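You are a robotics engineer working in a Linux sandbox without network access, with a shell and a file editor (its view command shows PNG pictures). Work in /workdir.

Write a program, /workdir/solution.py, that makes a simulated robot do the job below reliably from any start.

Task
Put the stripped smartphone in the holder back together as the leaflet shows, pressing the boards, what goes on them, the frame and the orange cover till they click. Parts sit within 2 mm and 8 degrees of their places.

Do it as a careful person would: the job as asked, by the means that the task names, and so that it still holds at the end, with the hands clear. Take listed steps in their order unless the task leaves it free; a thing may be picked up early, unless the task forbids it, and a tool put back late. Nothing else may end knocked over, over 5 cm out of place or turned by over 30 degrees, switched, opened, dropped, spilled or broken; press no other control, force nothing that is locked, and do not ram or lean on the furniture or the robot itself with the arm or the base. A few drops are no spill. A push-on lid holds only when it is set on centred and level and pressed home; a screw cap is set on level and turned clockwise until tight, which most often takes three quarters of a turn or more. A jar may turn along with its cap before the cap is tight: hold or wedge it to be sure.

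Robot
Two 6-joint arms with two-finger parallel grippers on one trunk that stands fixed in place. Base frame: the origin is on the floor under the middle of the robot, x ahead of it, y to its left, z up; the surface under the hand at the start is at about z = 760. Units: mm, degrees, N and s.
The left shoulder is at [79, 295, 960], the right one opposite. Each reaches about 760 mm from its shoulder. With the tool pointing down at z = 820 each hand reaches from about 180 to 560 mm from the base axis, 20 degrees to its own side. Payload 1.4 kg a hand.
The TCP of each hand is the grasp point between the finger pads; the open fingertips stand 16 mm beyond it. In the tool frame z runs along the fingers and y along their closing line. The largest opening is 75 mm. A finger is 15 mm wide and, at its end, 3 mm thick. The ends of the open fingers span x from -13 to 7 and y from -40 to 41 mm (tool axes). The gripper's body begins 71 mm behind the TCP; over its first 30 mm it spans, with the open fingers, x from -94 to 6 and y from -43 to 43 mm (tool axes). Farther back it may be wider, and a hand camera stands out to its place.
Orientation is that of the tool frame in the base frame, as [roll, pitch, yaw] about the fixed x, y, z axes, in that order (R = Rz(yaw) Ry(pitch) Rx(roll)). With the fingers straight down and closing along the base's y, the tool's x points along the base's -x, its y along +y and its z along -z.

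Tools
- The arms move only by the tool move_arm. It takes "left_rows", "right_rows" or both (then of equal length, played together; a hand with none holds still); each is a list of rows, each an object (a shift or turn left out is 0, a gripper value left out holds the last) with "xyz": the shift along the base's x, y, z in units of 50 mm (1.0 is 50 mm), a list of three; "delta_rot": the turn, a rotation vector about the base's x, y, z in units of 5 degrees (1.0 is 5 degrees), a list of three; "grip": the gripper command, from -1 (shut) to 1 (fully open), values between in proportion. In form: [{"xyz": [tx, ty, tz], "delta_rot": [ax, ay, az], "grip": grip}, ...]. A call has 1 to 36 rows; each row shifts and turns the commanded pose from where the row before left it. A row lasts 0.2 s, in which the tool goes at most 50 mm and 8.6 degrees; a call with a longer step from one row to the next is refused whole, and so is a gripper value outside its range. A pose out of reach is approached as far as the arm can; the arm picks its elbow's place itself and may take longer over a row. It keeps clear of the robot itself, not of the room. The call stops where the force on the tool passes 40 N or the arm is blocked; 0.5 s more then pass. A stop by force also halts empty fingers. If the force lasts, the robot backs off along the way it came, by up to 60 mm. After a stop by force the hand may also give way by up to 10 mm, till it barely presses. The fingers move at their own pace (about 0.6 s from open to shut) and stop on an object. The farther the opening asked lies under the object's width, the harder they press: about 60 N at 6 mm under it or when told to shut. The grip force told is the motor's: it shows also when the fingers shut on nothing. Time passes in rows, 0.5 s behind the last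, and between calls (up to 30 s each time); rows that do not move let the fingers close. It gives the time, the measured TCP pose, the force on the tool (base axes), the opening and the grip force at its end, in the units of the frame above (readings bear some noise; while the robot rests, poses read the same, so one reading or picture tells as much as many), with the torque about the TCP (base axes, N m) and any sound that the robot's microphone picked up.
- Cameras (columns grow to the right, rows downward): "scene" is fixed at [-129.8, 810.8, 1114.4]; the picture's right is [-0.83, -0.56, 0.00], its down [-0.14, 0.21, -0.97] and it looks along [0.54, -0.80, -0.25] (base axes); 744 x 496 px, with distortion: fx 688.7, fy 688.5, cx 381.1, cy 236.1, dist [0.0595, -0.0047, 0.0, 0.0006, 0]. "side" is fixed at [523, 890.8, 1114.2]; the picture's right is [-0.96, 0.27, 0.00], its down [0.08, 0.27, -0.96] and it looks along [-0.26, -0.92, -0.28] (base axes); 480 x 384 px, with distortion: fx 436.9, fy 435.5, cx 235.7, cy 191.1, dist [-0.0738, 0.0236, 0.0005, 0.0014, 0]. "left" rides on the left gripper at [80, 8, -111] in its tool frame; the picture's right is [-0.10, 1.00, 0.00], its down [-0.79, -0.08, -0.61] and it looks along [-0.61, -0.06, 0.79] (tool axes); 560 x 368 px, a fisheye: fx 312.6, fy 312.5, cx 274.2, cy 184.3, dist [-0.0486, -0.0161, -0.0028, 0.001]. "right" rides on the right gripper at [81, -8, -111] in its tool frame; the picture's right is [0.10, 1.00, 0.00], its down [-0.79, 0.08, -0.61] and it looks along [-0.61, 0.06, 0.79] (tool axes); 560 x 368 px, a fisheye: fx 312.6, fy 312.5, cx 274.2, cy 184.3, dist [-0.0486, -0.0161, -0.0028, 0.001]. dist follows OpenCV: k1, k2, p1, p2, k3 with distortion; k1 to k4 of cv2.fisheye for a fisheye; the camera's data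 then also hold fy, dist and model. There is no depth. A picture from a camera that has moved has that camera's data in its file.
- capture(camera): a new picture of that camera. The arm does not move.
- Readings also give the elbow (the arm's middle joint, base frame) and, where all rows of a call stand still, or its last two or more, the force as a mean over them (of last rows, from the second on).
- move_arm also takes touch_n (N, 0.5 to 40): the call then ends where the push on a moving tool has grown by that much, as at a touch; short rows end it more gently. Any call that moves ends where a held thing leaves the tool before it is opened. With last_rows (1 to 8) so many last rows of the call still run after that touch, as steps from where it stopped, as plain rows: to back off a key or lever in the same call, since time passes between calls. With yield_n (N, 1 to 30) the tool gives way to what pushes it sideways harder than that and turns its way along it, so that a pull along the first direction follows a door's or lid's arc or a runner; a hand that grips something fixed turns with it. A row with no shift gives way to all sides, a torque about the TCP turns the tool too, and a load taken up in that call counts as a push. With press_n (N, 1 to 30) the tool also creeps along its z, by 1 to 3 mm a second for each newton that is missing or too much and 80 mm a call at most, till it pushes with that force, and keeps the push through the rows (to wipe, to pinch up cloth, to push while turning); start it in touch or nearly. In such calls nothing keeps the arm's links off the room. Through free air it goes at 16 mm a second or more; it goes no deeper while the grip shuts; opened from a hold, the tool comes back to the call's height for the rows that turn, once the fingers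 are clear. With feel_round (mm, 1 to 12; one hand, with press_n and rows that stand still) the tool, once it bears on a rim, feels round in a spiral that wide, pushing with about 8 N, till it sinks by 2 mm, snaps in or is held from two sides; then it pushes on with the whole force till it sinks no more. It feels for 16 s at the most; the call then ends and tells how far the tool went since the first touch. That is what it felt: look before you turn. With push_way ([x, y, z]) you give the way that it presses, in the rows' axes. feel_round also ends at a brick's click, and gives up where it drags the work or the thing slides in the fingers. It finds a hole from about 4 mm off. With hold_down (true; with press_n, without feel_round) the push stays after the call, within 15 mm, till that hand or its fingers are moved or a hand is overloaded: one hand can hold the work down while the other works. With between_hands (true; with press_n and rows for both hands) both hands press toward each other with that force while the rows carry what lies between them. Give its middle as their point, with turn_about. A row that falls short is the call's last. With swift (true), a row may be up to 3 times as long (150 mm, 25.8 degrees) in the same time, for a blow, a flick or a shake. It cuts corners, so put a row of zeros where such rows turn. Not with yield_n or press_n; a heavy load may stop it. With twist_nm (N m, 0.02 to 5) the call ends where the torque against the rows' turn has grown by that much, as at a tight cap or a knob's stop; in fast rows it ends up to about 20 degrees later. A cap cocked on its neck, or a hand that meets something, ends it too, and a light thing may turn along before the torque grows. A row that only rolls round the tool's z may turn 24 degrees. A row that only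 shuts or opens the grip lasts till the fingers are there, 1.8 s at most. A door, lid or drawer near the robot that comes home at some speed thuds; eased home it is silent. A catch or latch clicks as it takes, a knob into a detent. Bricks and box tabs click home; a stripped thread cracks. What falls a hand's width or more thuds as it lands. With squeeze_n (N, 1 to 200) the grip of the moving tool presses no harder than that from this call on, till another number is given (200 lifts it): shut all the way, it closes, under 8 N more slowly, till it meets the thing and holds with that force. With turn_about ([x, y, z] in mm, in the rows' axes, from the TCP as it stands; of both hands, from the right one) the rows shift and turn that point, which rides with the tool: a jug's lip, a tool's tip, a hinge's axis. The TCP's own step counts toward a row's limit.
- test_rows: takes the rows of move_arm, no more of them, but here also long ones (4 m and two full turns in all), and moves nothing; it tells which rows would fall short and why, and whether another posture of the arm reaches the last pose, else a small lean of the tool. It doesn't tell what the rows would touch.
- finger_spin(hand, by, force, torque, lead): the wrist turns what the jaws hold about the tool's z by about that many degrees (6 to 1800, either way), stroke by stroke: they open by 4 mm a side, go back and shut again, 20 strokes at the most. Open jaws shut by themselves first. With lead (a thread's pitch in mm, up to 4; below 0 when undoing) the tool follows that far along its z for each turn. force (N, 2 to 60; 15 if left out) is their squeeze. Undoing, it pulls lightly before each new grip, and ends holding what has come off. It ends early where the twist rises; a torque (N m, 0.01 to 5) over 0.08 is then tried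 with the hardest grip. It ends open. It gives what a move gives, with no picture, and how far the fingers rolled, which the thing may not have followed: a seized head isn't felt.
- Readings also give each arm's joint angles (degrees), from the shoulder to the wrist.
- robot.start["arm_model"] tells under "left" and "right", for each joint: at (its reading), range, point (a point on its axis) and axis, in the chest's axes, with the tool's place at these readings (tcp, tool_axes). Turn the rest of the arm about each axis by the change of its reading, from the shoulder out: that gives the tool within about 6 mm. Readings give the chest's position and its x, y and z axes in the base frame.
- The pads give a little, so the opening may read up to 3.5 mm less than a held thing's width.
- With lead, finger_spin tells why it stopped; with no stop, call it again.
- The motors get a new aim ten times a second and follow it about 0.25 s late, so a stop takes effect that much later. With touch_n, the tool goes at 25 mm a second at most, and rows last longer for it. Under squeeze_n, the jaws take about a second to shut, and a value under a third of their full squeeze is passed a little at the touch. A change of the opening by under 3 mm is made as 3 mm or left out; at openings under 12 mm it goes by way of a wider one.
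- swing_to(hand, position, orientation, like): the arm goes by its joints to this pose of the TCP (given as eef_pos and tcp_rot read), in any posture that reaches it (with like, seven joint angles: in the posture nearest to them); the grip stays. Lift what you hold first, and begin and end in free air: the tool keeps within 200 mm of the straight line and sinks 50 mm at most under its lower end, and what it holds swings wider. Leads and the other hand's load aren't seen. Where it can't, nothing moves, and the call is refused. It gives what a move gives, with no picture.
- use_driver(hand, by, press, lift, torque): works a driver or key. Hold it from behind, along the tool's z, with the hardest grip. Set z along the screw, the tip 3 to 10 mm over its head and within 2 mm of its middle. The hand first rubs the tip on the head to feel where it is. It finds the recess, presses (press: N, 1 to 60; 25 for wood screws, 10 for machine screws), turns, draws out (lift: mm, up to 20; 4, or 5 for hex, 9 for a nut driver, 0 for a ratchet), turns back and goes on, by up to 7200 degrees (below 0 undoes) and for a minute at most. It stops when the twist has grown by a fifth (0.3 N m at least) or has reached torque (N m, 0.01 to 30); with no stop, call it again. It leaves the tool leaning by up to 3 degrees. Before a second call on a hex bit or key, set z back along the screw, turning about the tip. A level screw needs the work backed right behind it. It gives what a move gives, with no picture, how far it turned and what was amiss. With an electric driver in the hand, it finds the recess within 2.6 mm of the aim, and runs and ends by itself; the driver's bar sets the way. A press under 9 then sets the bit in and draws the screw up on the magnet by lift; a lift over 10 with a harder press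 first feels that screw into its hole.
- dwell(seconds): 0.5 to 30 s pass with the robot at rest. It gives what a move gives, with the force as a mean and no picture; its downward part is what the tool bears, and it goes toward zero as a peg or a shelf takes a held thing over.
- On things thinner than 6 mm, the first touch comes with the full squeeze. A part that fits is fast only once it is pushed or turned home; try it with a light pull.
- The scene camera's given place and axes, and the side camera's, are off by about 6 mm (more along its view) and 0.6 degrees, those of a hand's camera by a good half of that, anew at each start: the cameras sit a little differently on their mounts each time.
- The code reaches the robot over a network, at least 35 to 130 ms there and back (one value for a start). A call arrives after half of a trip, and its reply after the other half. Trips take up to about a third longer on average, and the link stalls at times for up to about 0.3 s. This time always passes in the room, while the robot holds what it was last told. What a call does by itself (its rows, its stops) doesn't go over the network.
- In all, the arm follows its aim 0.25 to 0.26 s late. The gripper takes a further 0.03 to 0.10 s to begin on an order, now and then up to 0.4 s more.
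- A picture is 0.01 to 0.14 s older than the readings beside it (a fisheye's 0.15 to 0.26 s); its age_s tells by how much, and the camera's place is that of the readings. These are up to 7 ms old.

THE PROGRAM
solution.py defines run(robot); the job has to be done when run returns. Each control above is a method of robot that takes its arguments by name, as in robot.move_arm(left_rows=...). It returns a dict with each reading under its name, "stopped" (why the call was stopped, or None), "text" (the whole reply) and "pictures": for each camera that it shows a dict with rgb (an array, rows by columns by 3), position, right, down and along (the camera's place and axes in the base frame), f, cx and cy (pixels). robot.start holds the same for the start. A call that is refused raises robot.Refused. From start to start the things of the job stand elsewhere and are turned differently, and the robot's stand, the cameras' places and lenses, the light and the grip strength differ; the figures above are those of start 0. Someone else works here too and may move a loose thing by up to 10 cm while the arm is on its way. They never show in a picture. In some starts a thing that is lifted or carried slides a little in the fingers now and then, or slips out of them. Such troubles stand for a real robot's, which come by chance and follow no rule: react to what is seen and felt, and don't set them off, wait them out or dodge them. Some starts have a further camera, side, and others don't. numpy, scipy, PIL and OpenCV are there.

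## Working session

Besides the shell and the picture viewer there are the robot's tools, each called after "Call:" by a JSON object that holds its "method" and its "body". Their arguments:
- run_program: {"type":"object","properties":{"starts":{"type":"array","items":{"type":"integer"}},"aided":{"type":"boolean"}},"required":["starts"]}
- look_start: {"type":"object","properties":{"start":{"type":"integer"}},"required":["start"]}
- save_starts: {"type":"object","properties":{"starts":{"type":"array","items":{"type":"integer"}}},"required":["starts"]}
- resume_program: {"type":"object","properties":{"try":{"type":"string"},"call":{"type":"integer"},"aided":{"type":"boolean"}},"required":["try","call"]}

Start 0 reads:
t: 0.0
left_eef_pos: [324.9, 223.4, 994.3]
left_tcp_rot: [-179.3, 0.2, 179.9]
left_force: [-0.6, 0.6, -0.4]
left_ft_torque: [-0.03, 0.03, 0.0]
left_width: 74.9
left_grasp_force: 0.1
left_joint angles: [13.6, 9.8, 0.0, 90.6, 79.2, 89.4, 13.5]
left_elbow: [123.1, 284.8, 1219.9]
right_eef_pos: [264.0, -72.0, 994.3]
right_tcp_rot: [-180.0, 0.2, -179.6]
right_force: [0.4, 0.4, 0.1]
right_ft_torque: [-0.02, 0.01, -0.01]
right_width: 74.9
right_grasp_force: 0.1
right_joint angles: [42.7, 14.2, 0.0, 85.3, 80.3, 90.2, 42.4]
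right_elbow: [122.1, -243.0, 1215.9]
chest position: [-0.1, 0.1, 959.9]
chest axes: [[1.0, 0.0004, 0.0], [-0.0004, 1.0, 0.0], [0.0, 0.0, 1.0]]
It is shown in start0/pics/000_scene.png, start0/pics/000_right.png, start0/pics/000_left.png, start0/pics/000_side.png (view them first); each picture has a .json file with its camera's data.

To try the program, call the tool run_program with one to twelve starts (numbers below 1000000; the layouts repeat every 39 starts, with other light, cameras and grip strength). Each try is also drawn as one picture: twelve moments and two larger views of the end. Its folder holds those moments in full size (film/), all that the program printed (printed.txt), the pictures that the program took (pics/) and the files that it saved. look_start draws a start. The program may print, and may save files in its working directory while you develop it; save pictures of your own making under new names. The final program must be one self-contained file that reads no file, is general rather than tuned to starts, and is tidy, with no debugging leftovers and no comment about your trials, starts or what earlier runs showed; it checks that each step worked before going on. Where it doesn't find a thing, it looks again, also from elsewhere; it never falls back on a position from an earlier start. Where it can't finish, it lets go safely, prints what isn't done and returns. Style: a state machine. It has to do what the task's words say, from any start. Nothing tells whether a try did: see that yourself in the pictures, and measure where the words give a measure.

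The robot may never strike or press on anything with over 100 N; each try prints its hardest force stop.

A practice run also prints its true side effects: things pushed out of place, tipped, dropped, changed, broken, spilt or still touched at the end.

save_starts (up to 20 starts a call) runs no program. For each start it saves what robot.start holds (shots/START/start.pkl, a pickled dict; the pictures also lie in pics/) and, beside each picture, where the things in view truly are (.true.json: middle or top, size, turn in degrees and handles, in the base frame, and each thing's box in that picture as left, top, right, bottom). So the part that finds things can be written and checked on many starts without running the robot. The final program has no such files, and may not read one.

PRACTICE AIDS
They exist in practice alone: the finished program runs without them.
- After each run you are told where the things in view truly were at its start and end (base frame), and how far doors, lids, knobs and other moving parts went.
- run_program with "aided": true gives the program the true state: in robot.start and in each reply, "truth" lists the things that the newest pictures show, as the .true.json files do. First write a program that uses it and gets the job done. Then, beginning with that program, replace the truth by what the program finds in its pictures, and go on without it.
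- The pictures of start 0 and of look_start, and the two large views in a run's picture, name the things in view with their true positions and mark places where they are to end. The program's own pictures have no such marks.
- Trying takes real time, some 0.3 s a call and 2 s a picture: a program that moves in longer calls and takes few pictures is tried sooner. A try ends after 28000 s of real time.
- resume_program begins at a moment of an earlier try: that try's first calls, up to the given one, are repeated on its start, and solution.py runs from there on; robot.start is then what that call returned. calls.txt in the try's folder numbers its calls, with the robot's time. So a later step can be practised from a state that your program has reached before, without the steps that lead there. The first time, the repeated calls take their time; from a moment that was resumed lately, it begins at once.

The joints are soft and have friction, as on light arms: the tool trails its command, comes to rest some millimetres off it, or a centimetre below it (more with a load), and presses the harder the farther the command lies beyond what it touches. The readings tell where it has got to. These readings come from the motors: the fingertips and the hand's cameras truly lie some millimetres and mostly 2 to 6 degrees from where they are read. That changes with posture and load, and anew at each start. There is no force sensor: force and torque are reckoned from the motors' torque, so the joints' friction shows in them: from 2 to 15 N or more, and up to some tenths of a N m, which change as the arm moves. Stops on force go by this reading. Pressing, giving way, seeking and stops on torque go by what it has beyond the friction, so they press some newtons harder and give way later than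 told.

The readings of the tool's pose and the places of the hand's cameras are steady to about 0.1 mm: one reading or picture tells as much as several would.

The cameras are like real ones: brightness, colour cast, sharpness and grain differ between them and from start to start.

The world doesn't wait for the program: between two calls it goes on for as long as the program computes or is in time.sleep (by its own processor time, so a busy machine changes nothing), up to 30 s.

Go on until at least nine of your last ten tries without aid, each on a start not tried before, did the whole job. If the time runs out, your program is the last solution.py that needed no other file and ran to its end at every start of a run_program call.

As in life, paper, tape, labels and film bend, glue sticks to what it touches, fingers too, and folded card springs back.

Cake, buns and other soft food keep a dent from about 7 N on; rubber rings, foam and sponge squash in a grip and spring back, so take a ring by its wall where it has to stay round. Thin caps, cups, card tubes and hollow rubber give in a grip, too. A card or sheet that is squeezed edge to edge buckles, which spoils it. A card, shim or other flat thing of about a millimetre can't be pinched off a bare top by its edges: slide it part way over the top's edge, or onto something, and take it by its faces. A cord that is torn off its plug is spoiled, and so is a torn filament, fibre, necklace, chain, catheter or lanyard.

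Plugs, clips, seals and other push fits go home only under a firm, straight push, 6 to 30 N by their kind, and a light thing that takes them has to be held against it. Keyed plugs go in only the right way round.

```bash
cd /workdir; ls -laR . | head -60; nproc; free -g; python3 -c "import cv2, numpy, scipy; print(cv2.__version__, numpy.__version__, scipy.__version__)"
```

```text
.:
total 16
drwxr-xr-x  4 agent agent 4096 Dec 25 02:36 .
drwxr-xr-x 22 root  root  4096 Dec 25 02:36 ..
drwxr-xr-x  2 agent agent 4096 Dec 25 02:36 pics
drwxr-xr-x  3 agent agent 4096 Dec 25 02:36 start0

./pics:
total 8
drwxr-xr-x 2 agent agent 4096 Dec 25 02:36 .
drwxr-xr-x 4 agent agent 4096 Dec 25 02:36 ..

./start0:
total 12
drwxr-xr-x 3 agent agent 4096 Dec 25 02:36 .
drwxr-xr-x 4 agent agent 4096 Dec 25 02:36 ..
drwxr-xr-x 2 agent agent 4096 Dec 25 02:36 pics

./start0/pics:
total 1380
drwxr-xr-x 2 agent agent   4096 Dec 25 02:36 .
drwxr-xr-x 3 agent agent   4096 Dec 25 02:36 ..
-rw-r--r-- 1 agent agent    273 Jan  1  1970 000_left.json
-rw-r--r-- 1 agent agent 335419 Jan  1  1970 000_left.png
-rw-r--r-- 1 agent agent    272 Jan  1  1970 000_right.json
-rw-r--r-- 1 agent agent 318691 Jan  1  1970 000_right.png
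-rw-r--r-- 1 agent agent    272 Jan  1  1970 000_scene.json
-rw-r--r-- 1 agent agent 445969 Jan  1  1970 000_scene.png
-rw-r--r-- 1 agent agent    273 Jan  1  1970 000_side.json
-rw-r--r-- 1 agent agent 286643 Jan  1  1970 000_side.png
2
               total        used        free      shared  buff/cache   available
Mem:               3           0           3           0           0           3
Swap:              0           0           0
4.12.0 2.3.5 1.16.1
```

View /workdir/start0/pics/000_scene.png

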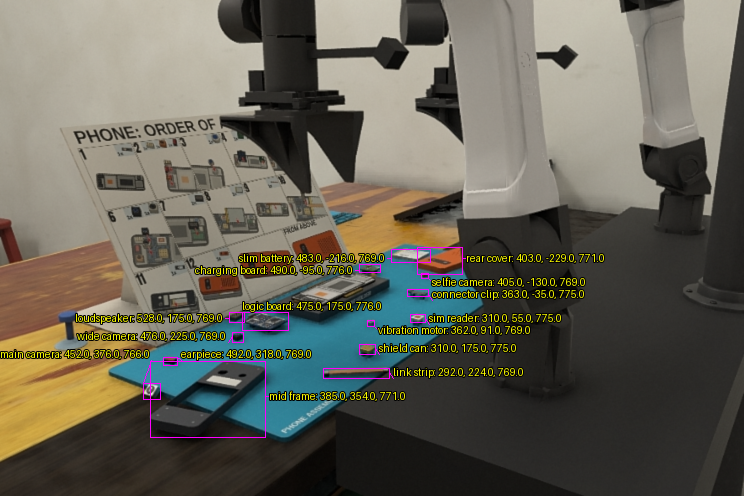

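View /workdir/start0/pics/000_right.png

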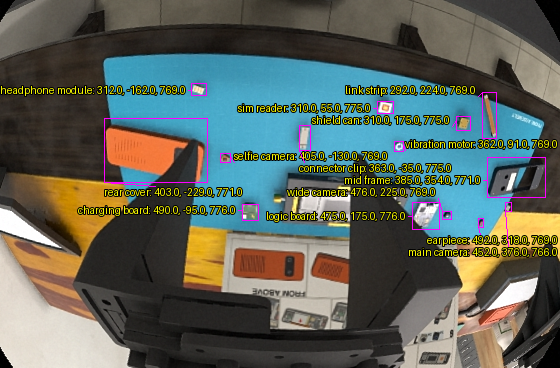

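View /workdir/start0/pics/000_left.png

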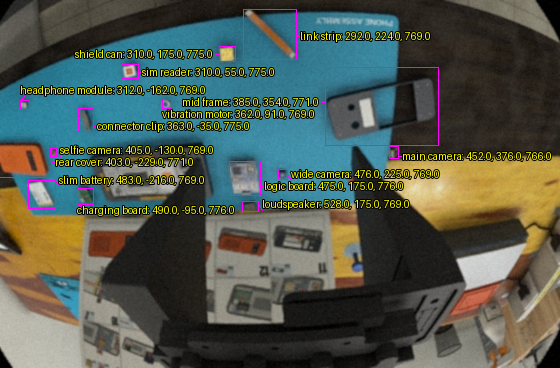

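View /workdir/start0/pics/000_side.png

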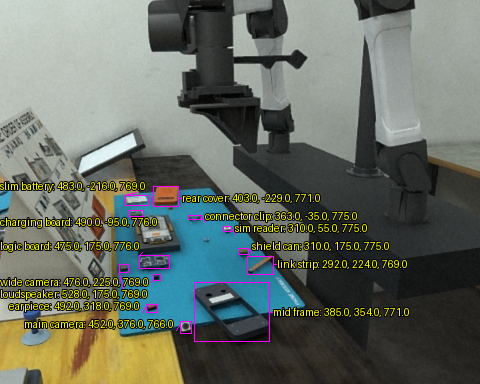

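Call:
{"method": "save_starts", "body": {"starts": [0,1,2,3,4,5,6,7,8,9,10,11,12,13,14,15,16,17,18,19]}}

```text
shots/0: start.pkl, pics/000_scene.true.json, pics/000_right.true.json, pics/000_left.true.json, pics/000_side.true.json
shots/1: start.pkl, pics/000_scene.true.json, pics/000_right.true.json, pics/000_left.true.json, pics/000_side.true.json
shots/2: start.pkl, pics/000_scene.true.json, pics/000_right.true.json, pics/000_left.true.json, pics/000_side.true.json
shots/3: start.pkl, pics/000_scene.true.json, pics/000_right.true.json, pics/000_left.true.json, pics/000_side.true.json
shots/4: start.pkl, pics/000_scene.true.json, pics/000_right.true.json, pics/000_left.true.json, pics/000_side.true.json
shots/5: start.pkl, pics/000_scene.true.json, pics/000_right.true.json, pics/000_left.true.json, pics/000_side.true.json
shots/6: start.pkl, pics/000_scene.true.json, pics/000_right.true.json, pics/000_left.true.json, pics/000_side.true.json
shots/7: start.pkl, pics/000_scene.true.json, pics/000_right.true.json, pics/000_left.true.json, pics/000_side.true.json
shots/8: start.pkl, pics/000_scene.true.json, pics/000_right.true.json, pics/000_left.true.json, pics/000_side.true.json
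shots/9: start.pkl, pics/000_scene.true.json, pics/000_right.true.json, pics/000_left.true.json, pics/000_side.true.json
shots/10: start.pkl, pics/000_scene.true.json, pics/000_right.true.json, pics/000_left.true.json, pics/000_side.true.json
shots/11: start.pkl, pics/000_scene.true.json, pics/000_right.true.json, pics/000_left.true.json, pics/000_side.true.json
shots/12: start.pkl, pics/000_scene.true.json, pics/000_right.true.json, pics/000_left.true.json, pics/000_side.true.json
shots/13: start.pkl, pics/000_scene.true.json, pics/000_right.true.json, pics/000_left.true.json, pics/000_side.true.json
shots/14: start.pkl, pics/000_scene.true.json, pics/000_right.true.json, pics/000_left.true.json, pics/000_side.true.json
shots/15: start.pkl, pics/000_scene.true.json, pics/000_right.true.json, pics/000_left.true.json, pics/000_side.true.json
shots/16: start.pkl, pics/000_scene.true.json, pics/000_right.true.json, pics/000_left.true.json, pics/000_side.true.json
shots/17: start.pkl, pics/000_scene.true.json, pics/000_right.true.json, pics/000_left.true.json, pics/000_side.true.json
shots/18: start.pkl, pics/000_scene.true.json, pics/000_right.true.json, pics/000_left.true.json, pics/000_side.true.json
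shots/19: start.pkl, pics/000_scene.true.json, pics/000_right.true.json, pics/000_left.true.json, pics/000_side.true.json
```

```bash
cd /workdir; cat start0/pics/*.json; ls -R shots | head -40
```

```text
{"position": [244.0, 233.0, 1105.1], "right": [0.1002, 0.9949, -0.0114], "down": [0.785, -0.072, 0.6152], "along": [0.6113, -0.0705, -0.7882], "f": 312.6, "cx": 274.2, "cy": 184.3, "fy": 312.5, "dist": [-0.0486, -0.0161, -0.0028, 0.001], "model": "fisheye", "age_s": 0.227}{"position": [183.0, -79.2, 1104.6], "right": [-0.1027, 0.9947, -0.0012], "down": [0.7843, 0.0817, 0.615], "along": [0.6118, 0.0622, -0.7886], "f": 312.6, "cx": 274.2, "cy": 184.3, "fy": 312.5, "dist": [-0.0486, -0.0161, -0.0028, 0.001], "model": "fisheye", "age_s": 0.21}{"position": [-129.8, 810.8, 1114.4], "right": [-0.8271, -0.5621, 0.0], "down": [-0.1402, 0.2063, -0.9684], "along": [0.5443, -0.8009, -0.2494], "f": 688.7, "cx": 381.1, "cy": 236.1, "fy": 688.5, "dist": [0.0595, -0.0047, 0.0, 0.0006, 0], "model": "radial", "age_s": 0.08}{"position": [523.0, 890.8, 1114.2], "right": [-0.9626, 0.2708, 0.0], "down": [0.0765, 0.272, -0.9592], "along": [-0.2598, -0.9234, -0.2826], "f": 436.9, "cx": 235.7, "cy": 191.1, "fy": 435.5, "dist": [-0.0738, 0.0236, 0.0005, 0.0014, 0], "model": "radial", "age_s": 0.083}shots:
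0
1
10
11
12
13
14
15
16
17
18
19
2
3
4
5
6
7
8
9

shots/0:
pics
start.pkl

shots/0/pics:
000_left.json
000_left.png
000_left.true.json
000_right.json
000_right.png
000_right.true.json
000_scene.json
000_scene.png
000_scene.true.json
000_side.json
000_side.png
000_side.true.json
```

```bash
cd /workdir; cat shots/0/pics/000_left.true.json; echo; cat shots/0/pics/000_scene.true.json; python3 -c "
import pickle
s=pickle.load(open('shots/0/start.pkl','rb'))
for k,v in s.items():
    if k=='pictures':
        for c,p in v.items(): print(c,{a:(b.shape if hasattr(b,'shape') and a=='rgb' else b) for a,b in p.items()})
    else: print(k,repr(v))
"
```

```text
{"time_s": 0.0, "things": [{"name": "earpiece", "centre": [492.0, 318.0, 769.0], "size": [7.0, 14.0, 6.0], "yaw": 104.0, "tilt": 0, "foot_top_z": [766.0, 771.0]}, {"name": "selfie camera", "centre": [405.0, -130.0, 769.0], "size": [9.0, 9.0, 6.0], "yaw": 54.0, "tilt": 0, "foot_top_z": [766.0, 771.0], "box": [50, 148, 56, 156]}, {"name": "headphone module", "centre": [312.0, -162.0, 769.0], "size": [13.0, 8.0, 6.0], "yaw": -109.0, "tilt": 0, "foot_top_z": [766.0, 772.0], "box": [20, 100, 29, 109]}, {"name": "vibration motor", "centre": [362.0, 91.0, 769.0], "size": [10.0, 10.0, 6.0], "yaw": 52.0, "tilt": 0, "foot_top_z": [766.0, 771.0], "box": [162, 99, 171, 108]}, {"name": "slim battery", "centre": [483.0, -216.0, 769.0], "size": [52.0, 48.0, 6.0], "yaw": -177.0, "tilt": 0, "foot_top_z": [766.0, 772.0], "box": [28, 180, 55, 208]}, {"name": "logic board", "centre": [475.0, 175.0, 776.0], "size": [35.0, 50.0, 7.0], "yaw": -90.0, "tilt": 0, "foot_top_z": [773.0, 779.0], "box": [229, 161, 260, 195]}, {"name": "charging board", "centre": [490.0, -95.0, 776.0], "size": [22.0, 28.0, 6.0], "yaw": -90.0, "tilt": 0, "foot_top_z": [773.0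, 779.0], "box": [77, 188, 93, 204]}, {"name": "main camera", "centre": [452.0, 376.0, 766.0], "size": [12.0, 12.0, 7.0], "yaw": 7.0, "tilt": 37, "foot_top_z": [760.0, 773.0], "box": [389, 146, 398, 158]}, {"name": "wide camera", "centre": [476.0, 225.0, 769.0], "size": [10.0, 10.0, 6.0], "yaw": -7.0, "tilt": 0, "foot_top_z": [766.0, 772.0], "box": [278, 169, 287, 179]}, {"name": "shield can", "centre": [310.0, 175.0, 775.0], "size": [14.0, 15.0, 4.0], "yaw": -90.0, "tilt": 0, "foot_top_z": [773.0, 777.0], "box": [219, 46, 235, 61]}, {"name": "sim reader", "centre": [310.0, 55.0, 775.0], "size": [15.0, 13.0, 4.0], "yaw": -90.0, "tilt": 0, "foot_top_z": [773.0, 777.0], "box": [121, 64, 138, 78]}, {"name": "loudspeaker", "centre": [528.0, 175.0, 769.0], "size": [18.0, 12.0, 6.0], "yaw": 100.0, "tilt": 0, "foot_top_z": [766.0, 772.0], "box": [242, 201, 258, 211]}, {"name": "link strip", "centre": [292.0, 224.0, 769.0], "size": [73.0, 7.0, 5.0], "yaw": 39.0, "tilt": 0, "foot_top_z": [766.0, 771.0], "box": [243, 9, 296, 59]}, {"name": "connector clip", "centre": [363.0, -35.0, 775.0], "size": [9.0, 30.0, 4.0], "yaw": -90.0, "tilt": 0, "foot_top_z": [773.0, 776.0], "box": [78, 108, 93, 131]}, {"name": "mid frame", "centre": [385.0, 354.0, 771.0], "size": [137.0, 56.0, 11.0], "yaw": 103.0, "tilt": 0, "foot_top_z": [766.0, 777.0], "box": [325, 67, 438, 145]}, {"name": "rear cover", "centre": [403.0, -229.0, 771.0], "size": [140.0, 59.0, 11.0], "yaw": -99.0, "tilt": 0, "foot_top_z": [766.0, 777.0], "box": [-5, 135, 51, 177]}]}
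{"time_s": 0.0, "things": [{"name": "earpiece", "centre": [492.0, 318.0, 769.0], "size": [7.0, 14.0, 6.0], "yaw": 104.0, "tilt": 0, "foot_top_z": [766.0, 771.0], "box": [163, 357, 177, 365]}, {"name": "selfie camera", "centre": [405.0, -130.0, 769.0], "size": [9.0, 9.0, 6.0], "yaw": 54.0, "tilt": 0, "foot_top_z": [766.0, 771.0], "box": [421, 273, 428, 278]}, {"name": "headphone module", "centre": [312.0, -162.0, 769.0], "size": [13.0, 8.0, 6.0], "yaw": -109.0, "tilt": 0, "foot_top_z": [766.0, 772.0]}, {"name": "vibration motor", "centre": [362.0, 91.0, 769.0], "size": [10.0, 10.0, 6.0], "yaw": 52.0, "tilt": 0, "foot_top_z": [766.0, 771.0], "box": [367, 320, 374, 326]}, {"name": "slim battery", "centre": [483.0, -216.0, 769.0], "size": [52.0, 48.0, 6.0], "yaw": -177.0, "tilt": 0, "foot_top_z": [766.0, 772.0], "box": [391, 249, 430, 262]}, {"name": "logic board", "centre": [475.0, 175.0, 776.0], "size": [35.0, 50.0, 7.0], "yaw": -90.0, "tilt": 0, "foot_top_z": [773.0, 779.0], "box": [242, 312, 288, 330]}, {"name": "charging board", "centre": [490.0, -95.0, 776.0], "size": [22.0, 28.0, 6.0], "yaw": -90.0, "tilt": 0, "foot_top_z": [773.0, 779.0], "box": [359, 264, 380, 272]}, {"name": "main camera", "centre": [452.0, 376.0, 766.0], "size": [12.0, 12.0, 7.0], "yaw": 7.0, "tilt": 37, "foot_top_z": [760.0, 773.0], "box": [143, 383, 160, 399]}, {"name": "wide camera", "centre": [476.0, 225.0, 769.0], "size": [10.0, 10.0, 6.0], "yaw": -7.0, "tilt": 0, "foot_top_z": [766.0, 772.0], "box": [232, 332, 243, 342]}, {"name": "shield can", "centre": [310.0, 175.0, 775.0], "size": [14.0, 15.0, 4.0], "yaw": -90.0, "tilt": 0, "foot_top_z": [773.0, 777.0], "box": [359, 344, 375, 354]}, {"name": "sim reader", "centre": [310.0, 55.0, 775.0], "size": [15.0, 13.0, 4.0], "yaw": -90.0, "tilt": 0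, "foot_top_z": [773.0, 777.0], "box": [410, 314, 425, 322]}, {"name": "loudspeaker", "centre": [528.0, 175.0, 769.0], "size": [18.0, 12.0, 6.0], "yaw": 100.0, "tilt": 0, "foot_top_z": [766.0, 772.0], "box": [229, 312, 244, 322]}, {"name": "link strip", "centre": [292.0, 224.0, 769.0], "size": [73.0, 7.0, 5.0], "yaw": 39.0, "tilt": 0, "foot_top_z": [766.0, 771.0], "box": [323, 368, 389, 378]}, {"name": "connector clip", "centre": [363.0, -35.0, 775.0], "size": [9.0, 30.0, 4.0], "yaw": -90.0, "tilt": 0, "foot_top_z": [773.0, 776.0], "box": [407, 289, 428, 296]}, {"name": "mid frame", "centre": [385.0, 354.0, 771.0], "size": [137.0, 56.0, 11.0], "yaw": 103.0, "tilt": 0, "foot_top_z": [766.0, 777.0], "box": [150, 361, 265, 437]}, {"name": "rear cover", "centre": [403.0, -229.0, 771.0], "size": [140.0, 59.0, 11.0], "yaw": -99.0, "tilt": 0, "foot_top_z": [766.0, 777.0], "box": [417, 247, 462, 274]}]}stopped None
text 't: 0.0\nleft_eef_pos: [324.9, 223.4, 994.3]\nleft_tcp_rot: [-179.3, 0.2, 179.9]\nleft_force: [-0.6, 0.6, -0.4]\nleft_ft_torque: [-0.03, 0.03, 0.0]\nleft_width: 74.9\nleft_grasp_force: 0.1\nleft_joint angles: [13.6, 9.8, 0.0, 90.6, 79.2, 89.4, 13.5]\nleft_elbow: [123.1, 284.8, 1219.9]\nright_eef_pos: [264.0, -72.0, 994.3]\nright_tcp_rot: [-180.0, 0.2, -179.6]\nright_force: [0.4, 0.4, 0.1]\nright_ft_torque: [-0.02, 0.01, -0.01]\nright_width: 74.9\nright_grasp_force: 0.1\nright_joint angles: [42.7, 14.2, 0.0, 85.3, 80.3, 90.2, 42.4]\nright_elbow: [122.1, -243.0, 1215.9]\nchest position: [-0.1, 0.1, 959.9]\nchest axes: [[1.0, 0.0004, 0.0], [-0.0004, 1.0, 0.0], [0.0, 0.0, 1.0]]'
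t 0.0
left_eef_pos [324.9, 223.4, 994.3]
left_tcp_rot [-179.3, 0.2, 179.9]
left_force [-0.6, 0.6, -0.4]
left_ft_torque [-0.03, 0.03, 0.0]
left_width 74.9
left_grasp_force 0.1
left_joint angles [13.6, 9.8, 0.0, 90.6, 79.2, 89.4, 13.5]
left_elbow [123.1, 284.8, 1219.9]
right_eef_pos [264.0, -72.0, 994.3]
right_tcp_rot [-180.0, 0.2, -179.6]
right_force [0.4, 0.4, 0.1]
right_ft_torque [-0.02, 0.01, -0.01]
right_width 74.9
right_grasp_force 0.1
right_joint angles [42.7, 14.2, 0.0, 85.3, 80.3, 90.2, 42.4]
right_elbow [122.1, -243.0, 1215.9]
chest position [-0.1, 0.1, 959.9]
chest axes [[1.0, 0.0004, 0.0], [-0.0004, 1.0, 0.0], [0.0, 0.0, 1.0]]
scene {'position': array([-129.8,  810.8, 1114.4]), 'right': array([-0.8271, -0.5621,  0.    ]), 'down': array([-0.1402,  0.2063, -0.9684]), 'along': array([ 0.5443, -0.8009, -0.2494]), 'f': 688.7, 'cx': 381.1, 'cy': 236.1, 'fy': 688.5, 'dist': array([ 0.0595, -0.0047,  0.    ,  0.0006,  0.    ]), 'model': 'radial', 'age_s': 0.08, 'rgb': (496, 744, 3)}
right {'position': array([ 183. ,  -79.2, 1104.6]), 'right': array([-0.1027,  0.9947, -0.0012]), 'down': array([0.7843, 0.0817, 0.615 ]), 'along': array([ 0.6118,  0.0622, -0.7886]), 'f': 312.6, 'cx': 274.2, 'cy': 184.3, 'fy': 312.5, 'dist': array([-0.0486, -0.0161, -0.0028,  0.001 ]), 'model': 'fisheye', 'age_s': 0.21, 'rgb': (368, 560, 3)}
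left {'position': array([ 244. ,  233. , 1105.1]), 'right': array([ 0.1002,  0.9949, -0.0114]), 'down': array([ 0.785 , -0.072 ,  0.6152]), 'along': array([ 0.6113, -0.0705, -0.7882]), 'f': 312.6, 'cx': 274.2, 'cy': 184.3, 'fy': 312.5, 'dist': array([-0.0486, -0.0161, -0.0028,  0.001 ]), 'model': 'fisheye', 'age_s': 0.227, 'rgb': (368, 560, 3)}
side {'position': array([ 523. ,  890.8, 1114.2]), 'right': array([-0.9626,  0.2708,  0.    ]), 'down': array([ 0.0765,  0.272 , -0.9592]), 'along': array([-0.2598, -0.9234, -0.2826]), 'f': 436.9, 'cx': 235.7, 'cy': 191.1, 'fy': 435.5, 'dist': array([-0.0738,  0.0236,  0.0005,  0.0014,  0.    ]), 'model': 'radial', 'age_s': 0.083, 'rgb': (384, 480, 3)}
arm_model {'left': {'at': [13.64, 9.82, 0.0, 90.58, 79.22, 89.36, 13.52], 'range': [[-148.0, 173.0], [-88.0, 118.0], [0.0, 0.0], [2.0, 175.0], [-88.0, 88.0], [2.0, 178.0], [-118.0, 118.0]], 'point': [[60.0, 300.0, -40.9], [79.4, 295.3, 0.0], [79.4, 295.3, 0.0], [123.2, 284.6, 260.1], [367.9, 225.3, 274.9], [406.8, 215.9, 201.1], [368.5, 224.7, 165.6]], 'axis': [[0.0, 0.0, -1.0], [0.2358, 0.9718, 0.0], [0.0, 0.0, 0.0], [0.2358, 0.9718, 0.0], [0.2358, 0.9718, 0.0], [0.9718, -0.2358, 0.0065], [-0.0036, 0.0124, 0.9999]], 'slides': [False, False, False, False, False, False, False], 'tcp': [325.0, 223.2, 34.4], 'tool_axes': [[-1.0, 0.002, -0.0037], [0.0021, 0.9999, -0.0124], [0.0036, -0.0124, -0.9999]]}, 'right': {'at': [42.7, 14.18, 0.0, 85.33, 80.34, 90.2, 42.36], 'range': [[-148.0, 173.0], [-88.0, 118.0], [0.0, 0.0], [2.0, 175.0], [-88.0, 88.0], [2.0, 178.0], [-118.0, 118.0]], 'point': [[60.0, -300.0, -40.9], [74.7, -286.4, 0.0], [74.7, -286.4, 0.0], [122.2, -242.6, 256.0], [307.0, -72.0, 274.6], [336.2, -45.1, 200.8], [307.4, -71.9, 165.3]], 'axis': [[0.0, 0.0, 1.0], [-0.6782, 0.7349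, 0.0], [0.0, 0.0, 0.0], [-0.6782, 0.7349, 0.0], [-0.6782, 0.7349, 0.0], [-0.7349, -0.6782, -0.0026], [0.0043, -0.0008, -1.0]], 'slides': [False, False, False, False, False, False, False], 'tcp': [263.9, -72.2, 34.2], 'tool_axes': [[-1.0, -0.006, -0.0043], [-0.006, 1.0, -0.0008], [0.0043, -0.0008, -1.0]]}}
```

```bash
cd /workdir; python3 -c "
import cv2
im=cv2.imread('shots/0/pics/000_scene.png')
cv2.imwrite('/tmp/a.png',cv2.resize(im[100:450,40:480],None,fx=3,fy=3,interpolation=cv2.INTER_CUBIC))
"
```

```text
(no output)
```

View /tmp/a.png

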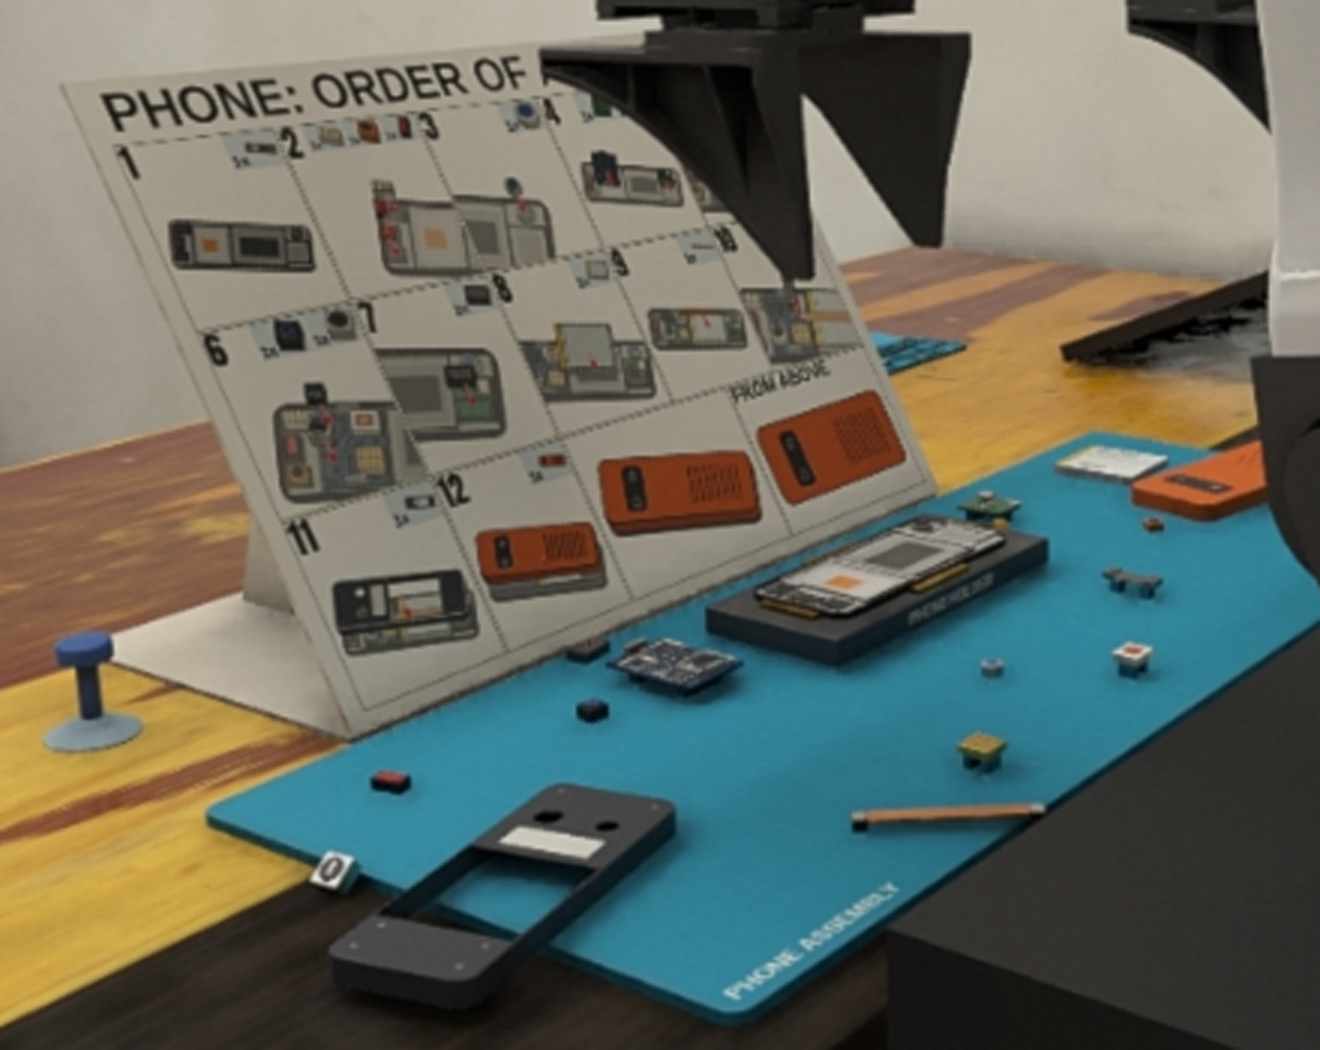

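Call:
{"method": "save_starts", "body": {"starts": [20,21,22,23,24,25,26,27,28,29,30,31,32,33,34,35,36,37,38,39]}}

```text
shots/20: start.pkl, pics/000_scene.true.json, pics/000_right.true.json, pics/000_left.true.json, pics/000_side.true.json
shots/21: start.pkl, pics/000_scene.true.json, pics/000_right.true.json, pics/000_left.true.json, pics/000_side.true.json
shots/22: start.pkl, pics/000_scene.true.json, pics/000_right.true.json, pics/000_left.true.json, pics/000_side.true.json
shots/23: start.pkl, pics/000_scene.true.json, pics/000_right.true.json, pics/000_left.true.json, pics/000_side.true.json
shots/24: start.pkl, pics/000_scene.true.json, pics/000_right.true.json, pics/000_left.true.json, pics/000_side.true.json
shots/25: start.pkl, pics/000_scene.true.json, pics/000_right.true.json, pics/000_left.true.json, pics/000_side.true.json
shots/26: start.pkl, pics/000_scene.true.json, pics/000_right.true.json, pics/000_left.true.json, pics/000_side.true.json
shots/27: start.pkl, pics/000_scene.true.json, pics/000_right.true.json, pics/000_left.true.json, pics/000_side.true.json
shots/28: start.pkl, pics/000_scene.true.json, pics/000_right.true.json, pics/000_left.true.json, pics/000_side.true.json
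shots/29: start.pkl, pics/000_scene.true.json, pics/000_right.true.json, pics/000_left.true.json, pics/000_side.true.json
shots/30: start.pkl, pics/000_scene.true.json, pics/000_right.true.json, pics/000_left.true.json, pics/000_side.true.json
shots/31: start.pkl, pics/000_scene.true.json, pics/000_right.true.json, pics/000_left.true.json, pics/000_side.true.json
shots/32: start.pkl, pics/000_scene.true.json, pics/000_right.true.json, pics/000_left.true.json, pics/000_side.true.json
shots/33: start.pkl, pics/000_scene.true.json, pics/000_right.true.json, pics/000_left.true.json, pics/000_side.true.json
shots/34: start.pkl, pics/000_scene.true.json, pics/000_right.true.json, pics/000_left.true.json, pics/000_side.true.json
shots/35: start.pkl, pics/000_scene.true.json, pics/000_right.true.json, pics/000_left.true.json, pics/000_side.true.json
shots/36: start.pkl, pics/000_scene.true.json, pics/000_right.true.json, pics/000_left.true.json, pics/000_side.true.json
shots/37: start.pkl, pics/000_scene.true.json, pics/000_right.true.json, pics/000_left.true.json, pics/000_side.true.json
shots/38: start.pkl, pics/000_scene.true.json, pics/000_right.true.json, pics/000_left.true.json, pics/000_side.true.json
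shots/39: start.pkl, pics/000_scene.true.json, pics/000_right.true.json, pics/000_left.true.json, pics/000_side.true.json
```

```bash
cd /workdir; cat > truth_tab.py <<'E'
import json,glob,pickle,collections
import numpy as np
D=collections.defaultdict(dict)
for s in range(40):
    for f in glob.glob(f'shots/{s}/pics/*.true.json'):
        for t in json.load(open(f))['things']:
            D[t['name']][s]=t
for n,d in D.items():
    C=np.array([t['centre'] for t in d.values()])
    print(n,len(d),set(tuple(t['size']) for t in d.values()),'x',C[:,0].min(),C[:,0].max(),'y',C[:,1].min(),C[:,1].max(),'z',sorted(set(C[:,2].tolist())),'tilt',[(s,t['tilt']) for s,t in d.items() if t['tilt']])
    print('    yaws',[int(t['yaw']) for t in d.values()])
E
python3 truth_tab.py
```

```text
earpiece 40 {(7.0, 14.0, 6.0)} x 229.0 596.0 y -252.0 409.0 z [763.0, 769.0] tilt [(38, 180)]
    yaws [104, 29, 69, 150, 141, -82, -158, 164, -177, -174, -139, 139, 163, -55, 104, 175, 104, -24, 65, 53, -136, 5, -2, 1, -173, 45, 175, -23, 111, 26, -111, 60, -101, 109, 136, 145, 123, -62, -24, 104]
selfie camera 40 {(9.0, 9.0, 6.0)} x 216.0 666.0 y -255.0 328.0 z [763.0, 766.0, 769.0] tilt [(14, 44)]
    yaws [54, -137, 73, -22, -8, -38, 114, 40, 40, 86, 159, -54, 37, 48, 55, 154, -128, -157, -91, 25, 84, -89, -124, 25, 52, -44, 105, -169, 155, 49, -176, -112, 55, 175, 136, -80, -177, -25, 53, 54]
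headphone module 40 {(13.0, 8.0, 6.0)} x 205.0 658.0 y -233.0 431.0 z [763.0, 764.0, 766.0, 769.0] tilt [(6, 90), (22, 90), (24, 90), (33, 36)]
    yaws [-109, -114, -8, -90, 87, 37, 90, -72, -63, 43, -16, 12, -168, 12, 90, -40, 117, 179, -120, 158, -49, 122, -69, 91, 19, 21, -104, -31, -97, -67, 169, 130, -156, 0, -4, 47, -107, 11, 172, -109]
vibration motor 40 {(10.0, 10.0, 6.0)} x 217.0 643.0 y -253.0 331.0 z [763.0, 765.0, 769.0] tilt [(15, 90), (18, 90)]
    yaws [52, -169, 94, 135, 177, 39, -17, -179, -117, -26, 55, -161, 10, -37, -23, 89, -146, 82, 89, -6, 84, 61, 67, 1, -178, -41, -109, -19, -44, 87, 45, -10, 75, -120, -91, -142, 64, 93, -13, 52]
slim battery 40 {(52.0, 48.0, 6.0)} x 242.0 629.0 y -315.0 170.0 z [769.0] tilt []
    yaws [-177, -174, 175, 141, 69, 119, -157, 46, 138, 29, -70, 32, 115, -45, -132, 94, -94, 95, -161, 97, -110, 93, -50, 168, 23, -90, -167, 28, 140, 153, -154, 176, 171, 141, -147, -170, 118, -107, 14, -177]
logic board 40 {(35.0, 50.0, 7.0)} x 425.0 625.0 y 75.0 275.0 z [776.0] tilt []
    yaws [-90, -90, -90, -90, -90, -90, -90, -90, -90, -90, -90, -90, -90, -90, -90, -90, -90, -90, -90, -90, -90, -90, -90, -90, -90, -90, -90, -90, -90, -90, -90, -90, -90, -90, -90, -90, -90, -90, -90, -90]
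charging board 40 {(22.0, 28.0, 6.0)} x 440.0 640.0 y -195.0 5.0 z [776.0] tilt []
    yaws [-90, -90, -90, -90, -90, -90, -90, -90, -90, -90, -90, -90, -90, -90, -90, -90, -90, -90, -90, -90, -90, -90, -90, -90, -90, -90, -90, -90, -90, -90, -90, -90, -90, -90, -90, -90, -90, -90, -90, -90]
main camera 40 {(12.0, 12.0, 7.0)} x 231.0 682.0 y -132.0 441.0 z [763.0, 766.0, 767.0, 769.0] tilt [(0, 37), (2, 43), (26, 90), (39, 37)]
    yaws [7, 62, 83, 13, 30, -175, -16, 87, -17, 71, 68, 132, 67, 37, -140, 137, 108, 139, -45, 94, 89, 115, -124, -133, 169, 137, -18, 176, -177, -115, -47, 66, -33, -8, -96, 11, -141, -80, 136, 7]
wide camera 40 {(10.0, 10.0, 6.0)} x 226.0 623.0 y -221.0 406.0 z [765.0, 769.0] tilt [(11, 90), (29, 90)]
    yaws [-7, 174, 96, 84, 25, 92, 168, -10, 130, 101, 142, 120, 162, 129, 40, 150, 50, 71, 114, 28, -123, -96, 81, -4, 99, -2, 137, 62, -141, -7, -170, -31, 26, -38, 136, -104, -119, 51, -69, -7]
shield can 40 {(14.0, 15.0, 4.0)} x 260.0 460.0 y 75.0 275.0 z [775.0] tilt []
    yaws [-90, -90, -90, -90, -90, -90, -90, -90, -90, -90, -90, -90, -90, -90, -90, -90, -90, -90, -90, -90, -90, -90, -90, -90, -90, -90, -90, -90, -90, -90, -90, -90, -90, -90, -90, -90, -90, -90, -90, -90]
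sim reader 40 {(15.0, 13.0, 4.0)} x 260.0 460.0 y -45.0 155.0 z [775.0, 776.0] tilt [(13, 4)]
    yaws [-90, -90, -90, -90, -90, -90, -90, -90, -90, -90, -90, -90, -90, -92, -90, -90, -90, -90, -90, -90, -90, -90, -90, -90, -90, -90, -90, -90, -90, -90, -90, -90, -90, -90, -90, -90, -90, -90, -90, -90]
loudspeaker 40 {(18.0, 12.0, 6.0)} x 248.0 569.0 y -333.0 275.0 z [763.0, 766.0, 767.0, 769.0] tilt [(3, 21), (20, 30)]
    yaws [100, 120, 173, 165, -19, -28, 131, 175, 119, 16, -83, 16, 148, 178, 28, 177, -49, -90, -97, 113, 155, 42, 125, 41, 127, -178, 135, 169, 119, -84, 53, 59, 98, -25, -33, 78, 27, -81, -18, 100]
link strip 40 {(73.0, 7.0, 5.0)} x 218.0 588.0 y -297.0 312.0 z [763.0, 766.0, 769.0, 770.0] tilt [(8, 5), (12, 5), (13, 32), (15, 5), (20, 5), (21, 5), (27, 8), (30, 5), (32, 5), (35, 5)]
    yaws [39, 84, -5, -173, -16, 14, 94, 73, 103, 134, -86, 51, 144, -125, 102, 134, -123, -96, 48, 152, -141, -121, 111, 44, 141, 71, -145, -56, 94, 56, -155, -75, -126, -90, -153, 12, -27, -142, 70, 39]
connector clip 40 {(9.0, 30.0, 4.0)} x 313.0 513.0 y -135.0 65.0 z [775.0] tilt []
    yaws [-90, -90, -90, -90, -90, -90, -90, -90, -90, -90, -90, -90, -90, -90, -90, -90, -90, -90, -90, -90, -90, -90, -90, -90, -90, -90, -90, -90, -90, -90, -90, -90, -90, -90, -90, -90, -90, -90, -90, -90]
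mid frame 40 {(137.0, 56.0, 11.0)} x 261.0 633.0 y 199.0 458.0 z [769.0, 770.0, 771.0] tilt [(7, 6), (9, 6), (29, 7), (34, 5)]
    yaws [103, -56, 156, 177, 14, -158, -124, 180, -90, -25, 158, -90, 103, 94, -17, -170, 104, -90, 12, -73, 63, -87, 5, 14, -61, -90, -99, 18, -60, -15, 14, -72, 59, -52, -108, -39, -114, 169, -176, 103]
rear cover 40 {(140.0, 59.0, 11.0)} x 329.0 692.0 y -375.0 -119.0 z [768.0, 769.0, 770.0, 771.0] tilt [(2, 6), (12, 5), (19, 6), (27, 6), (31, 5), (37, 5)]
    yaws [-99, 93, 36, 41, 8, -112, -14, -39, 86, 106, -90, 79, 67, 25, -14, 6, -90, -42, -69, -177, -93, -90, -88, -172, -90, -135, 146, -127, -119, 116, -42, 3, 34, -22, 93, -13, -123, 118, 111, -99]
```

```bash
cd /workdir; python3 -c "
import cv2,numpy as np,os
ims=[cv2.imread(f'shots/{s}/pics/000_scene.png') for s in range(1,7)]
cv2.imwrite('/tmp/a.png',np.vstack([np.hstack(ims[i:i+2]) for i in range(0,6,2)]))
ims=[cv2.imread(f'shots/{s}/pics/000_{c}.png') for s in range(1,7) for c in ('left','right')]
cv2.imwrite('/tmp/b.png',np.vstack([np.hstack([x for x in ims[i:i+4]]) for i in range(0,12,4)]))
print([os.path.exists(f'shots/{s}/pics/000_side.png') for s in range(40)])
"
```

```text
[True, True, True, True, True, True, True, True, True, True, True, True, True, True, True, True, True, True, True, True, True, True, True, True, True, True, True, True, True, True, True, True, True, True, True, True, True, True, True, True]
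```

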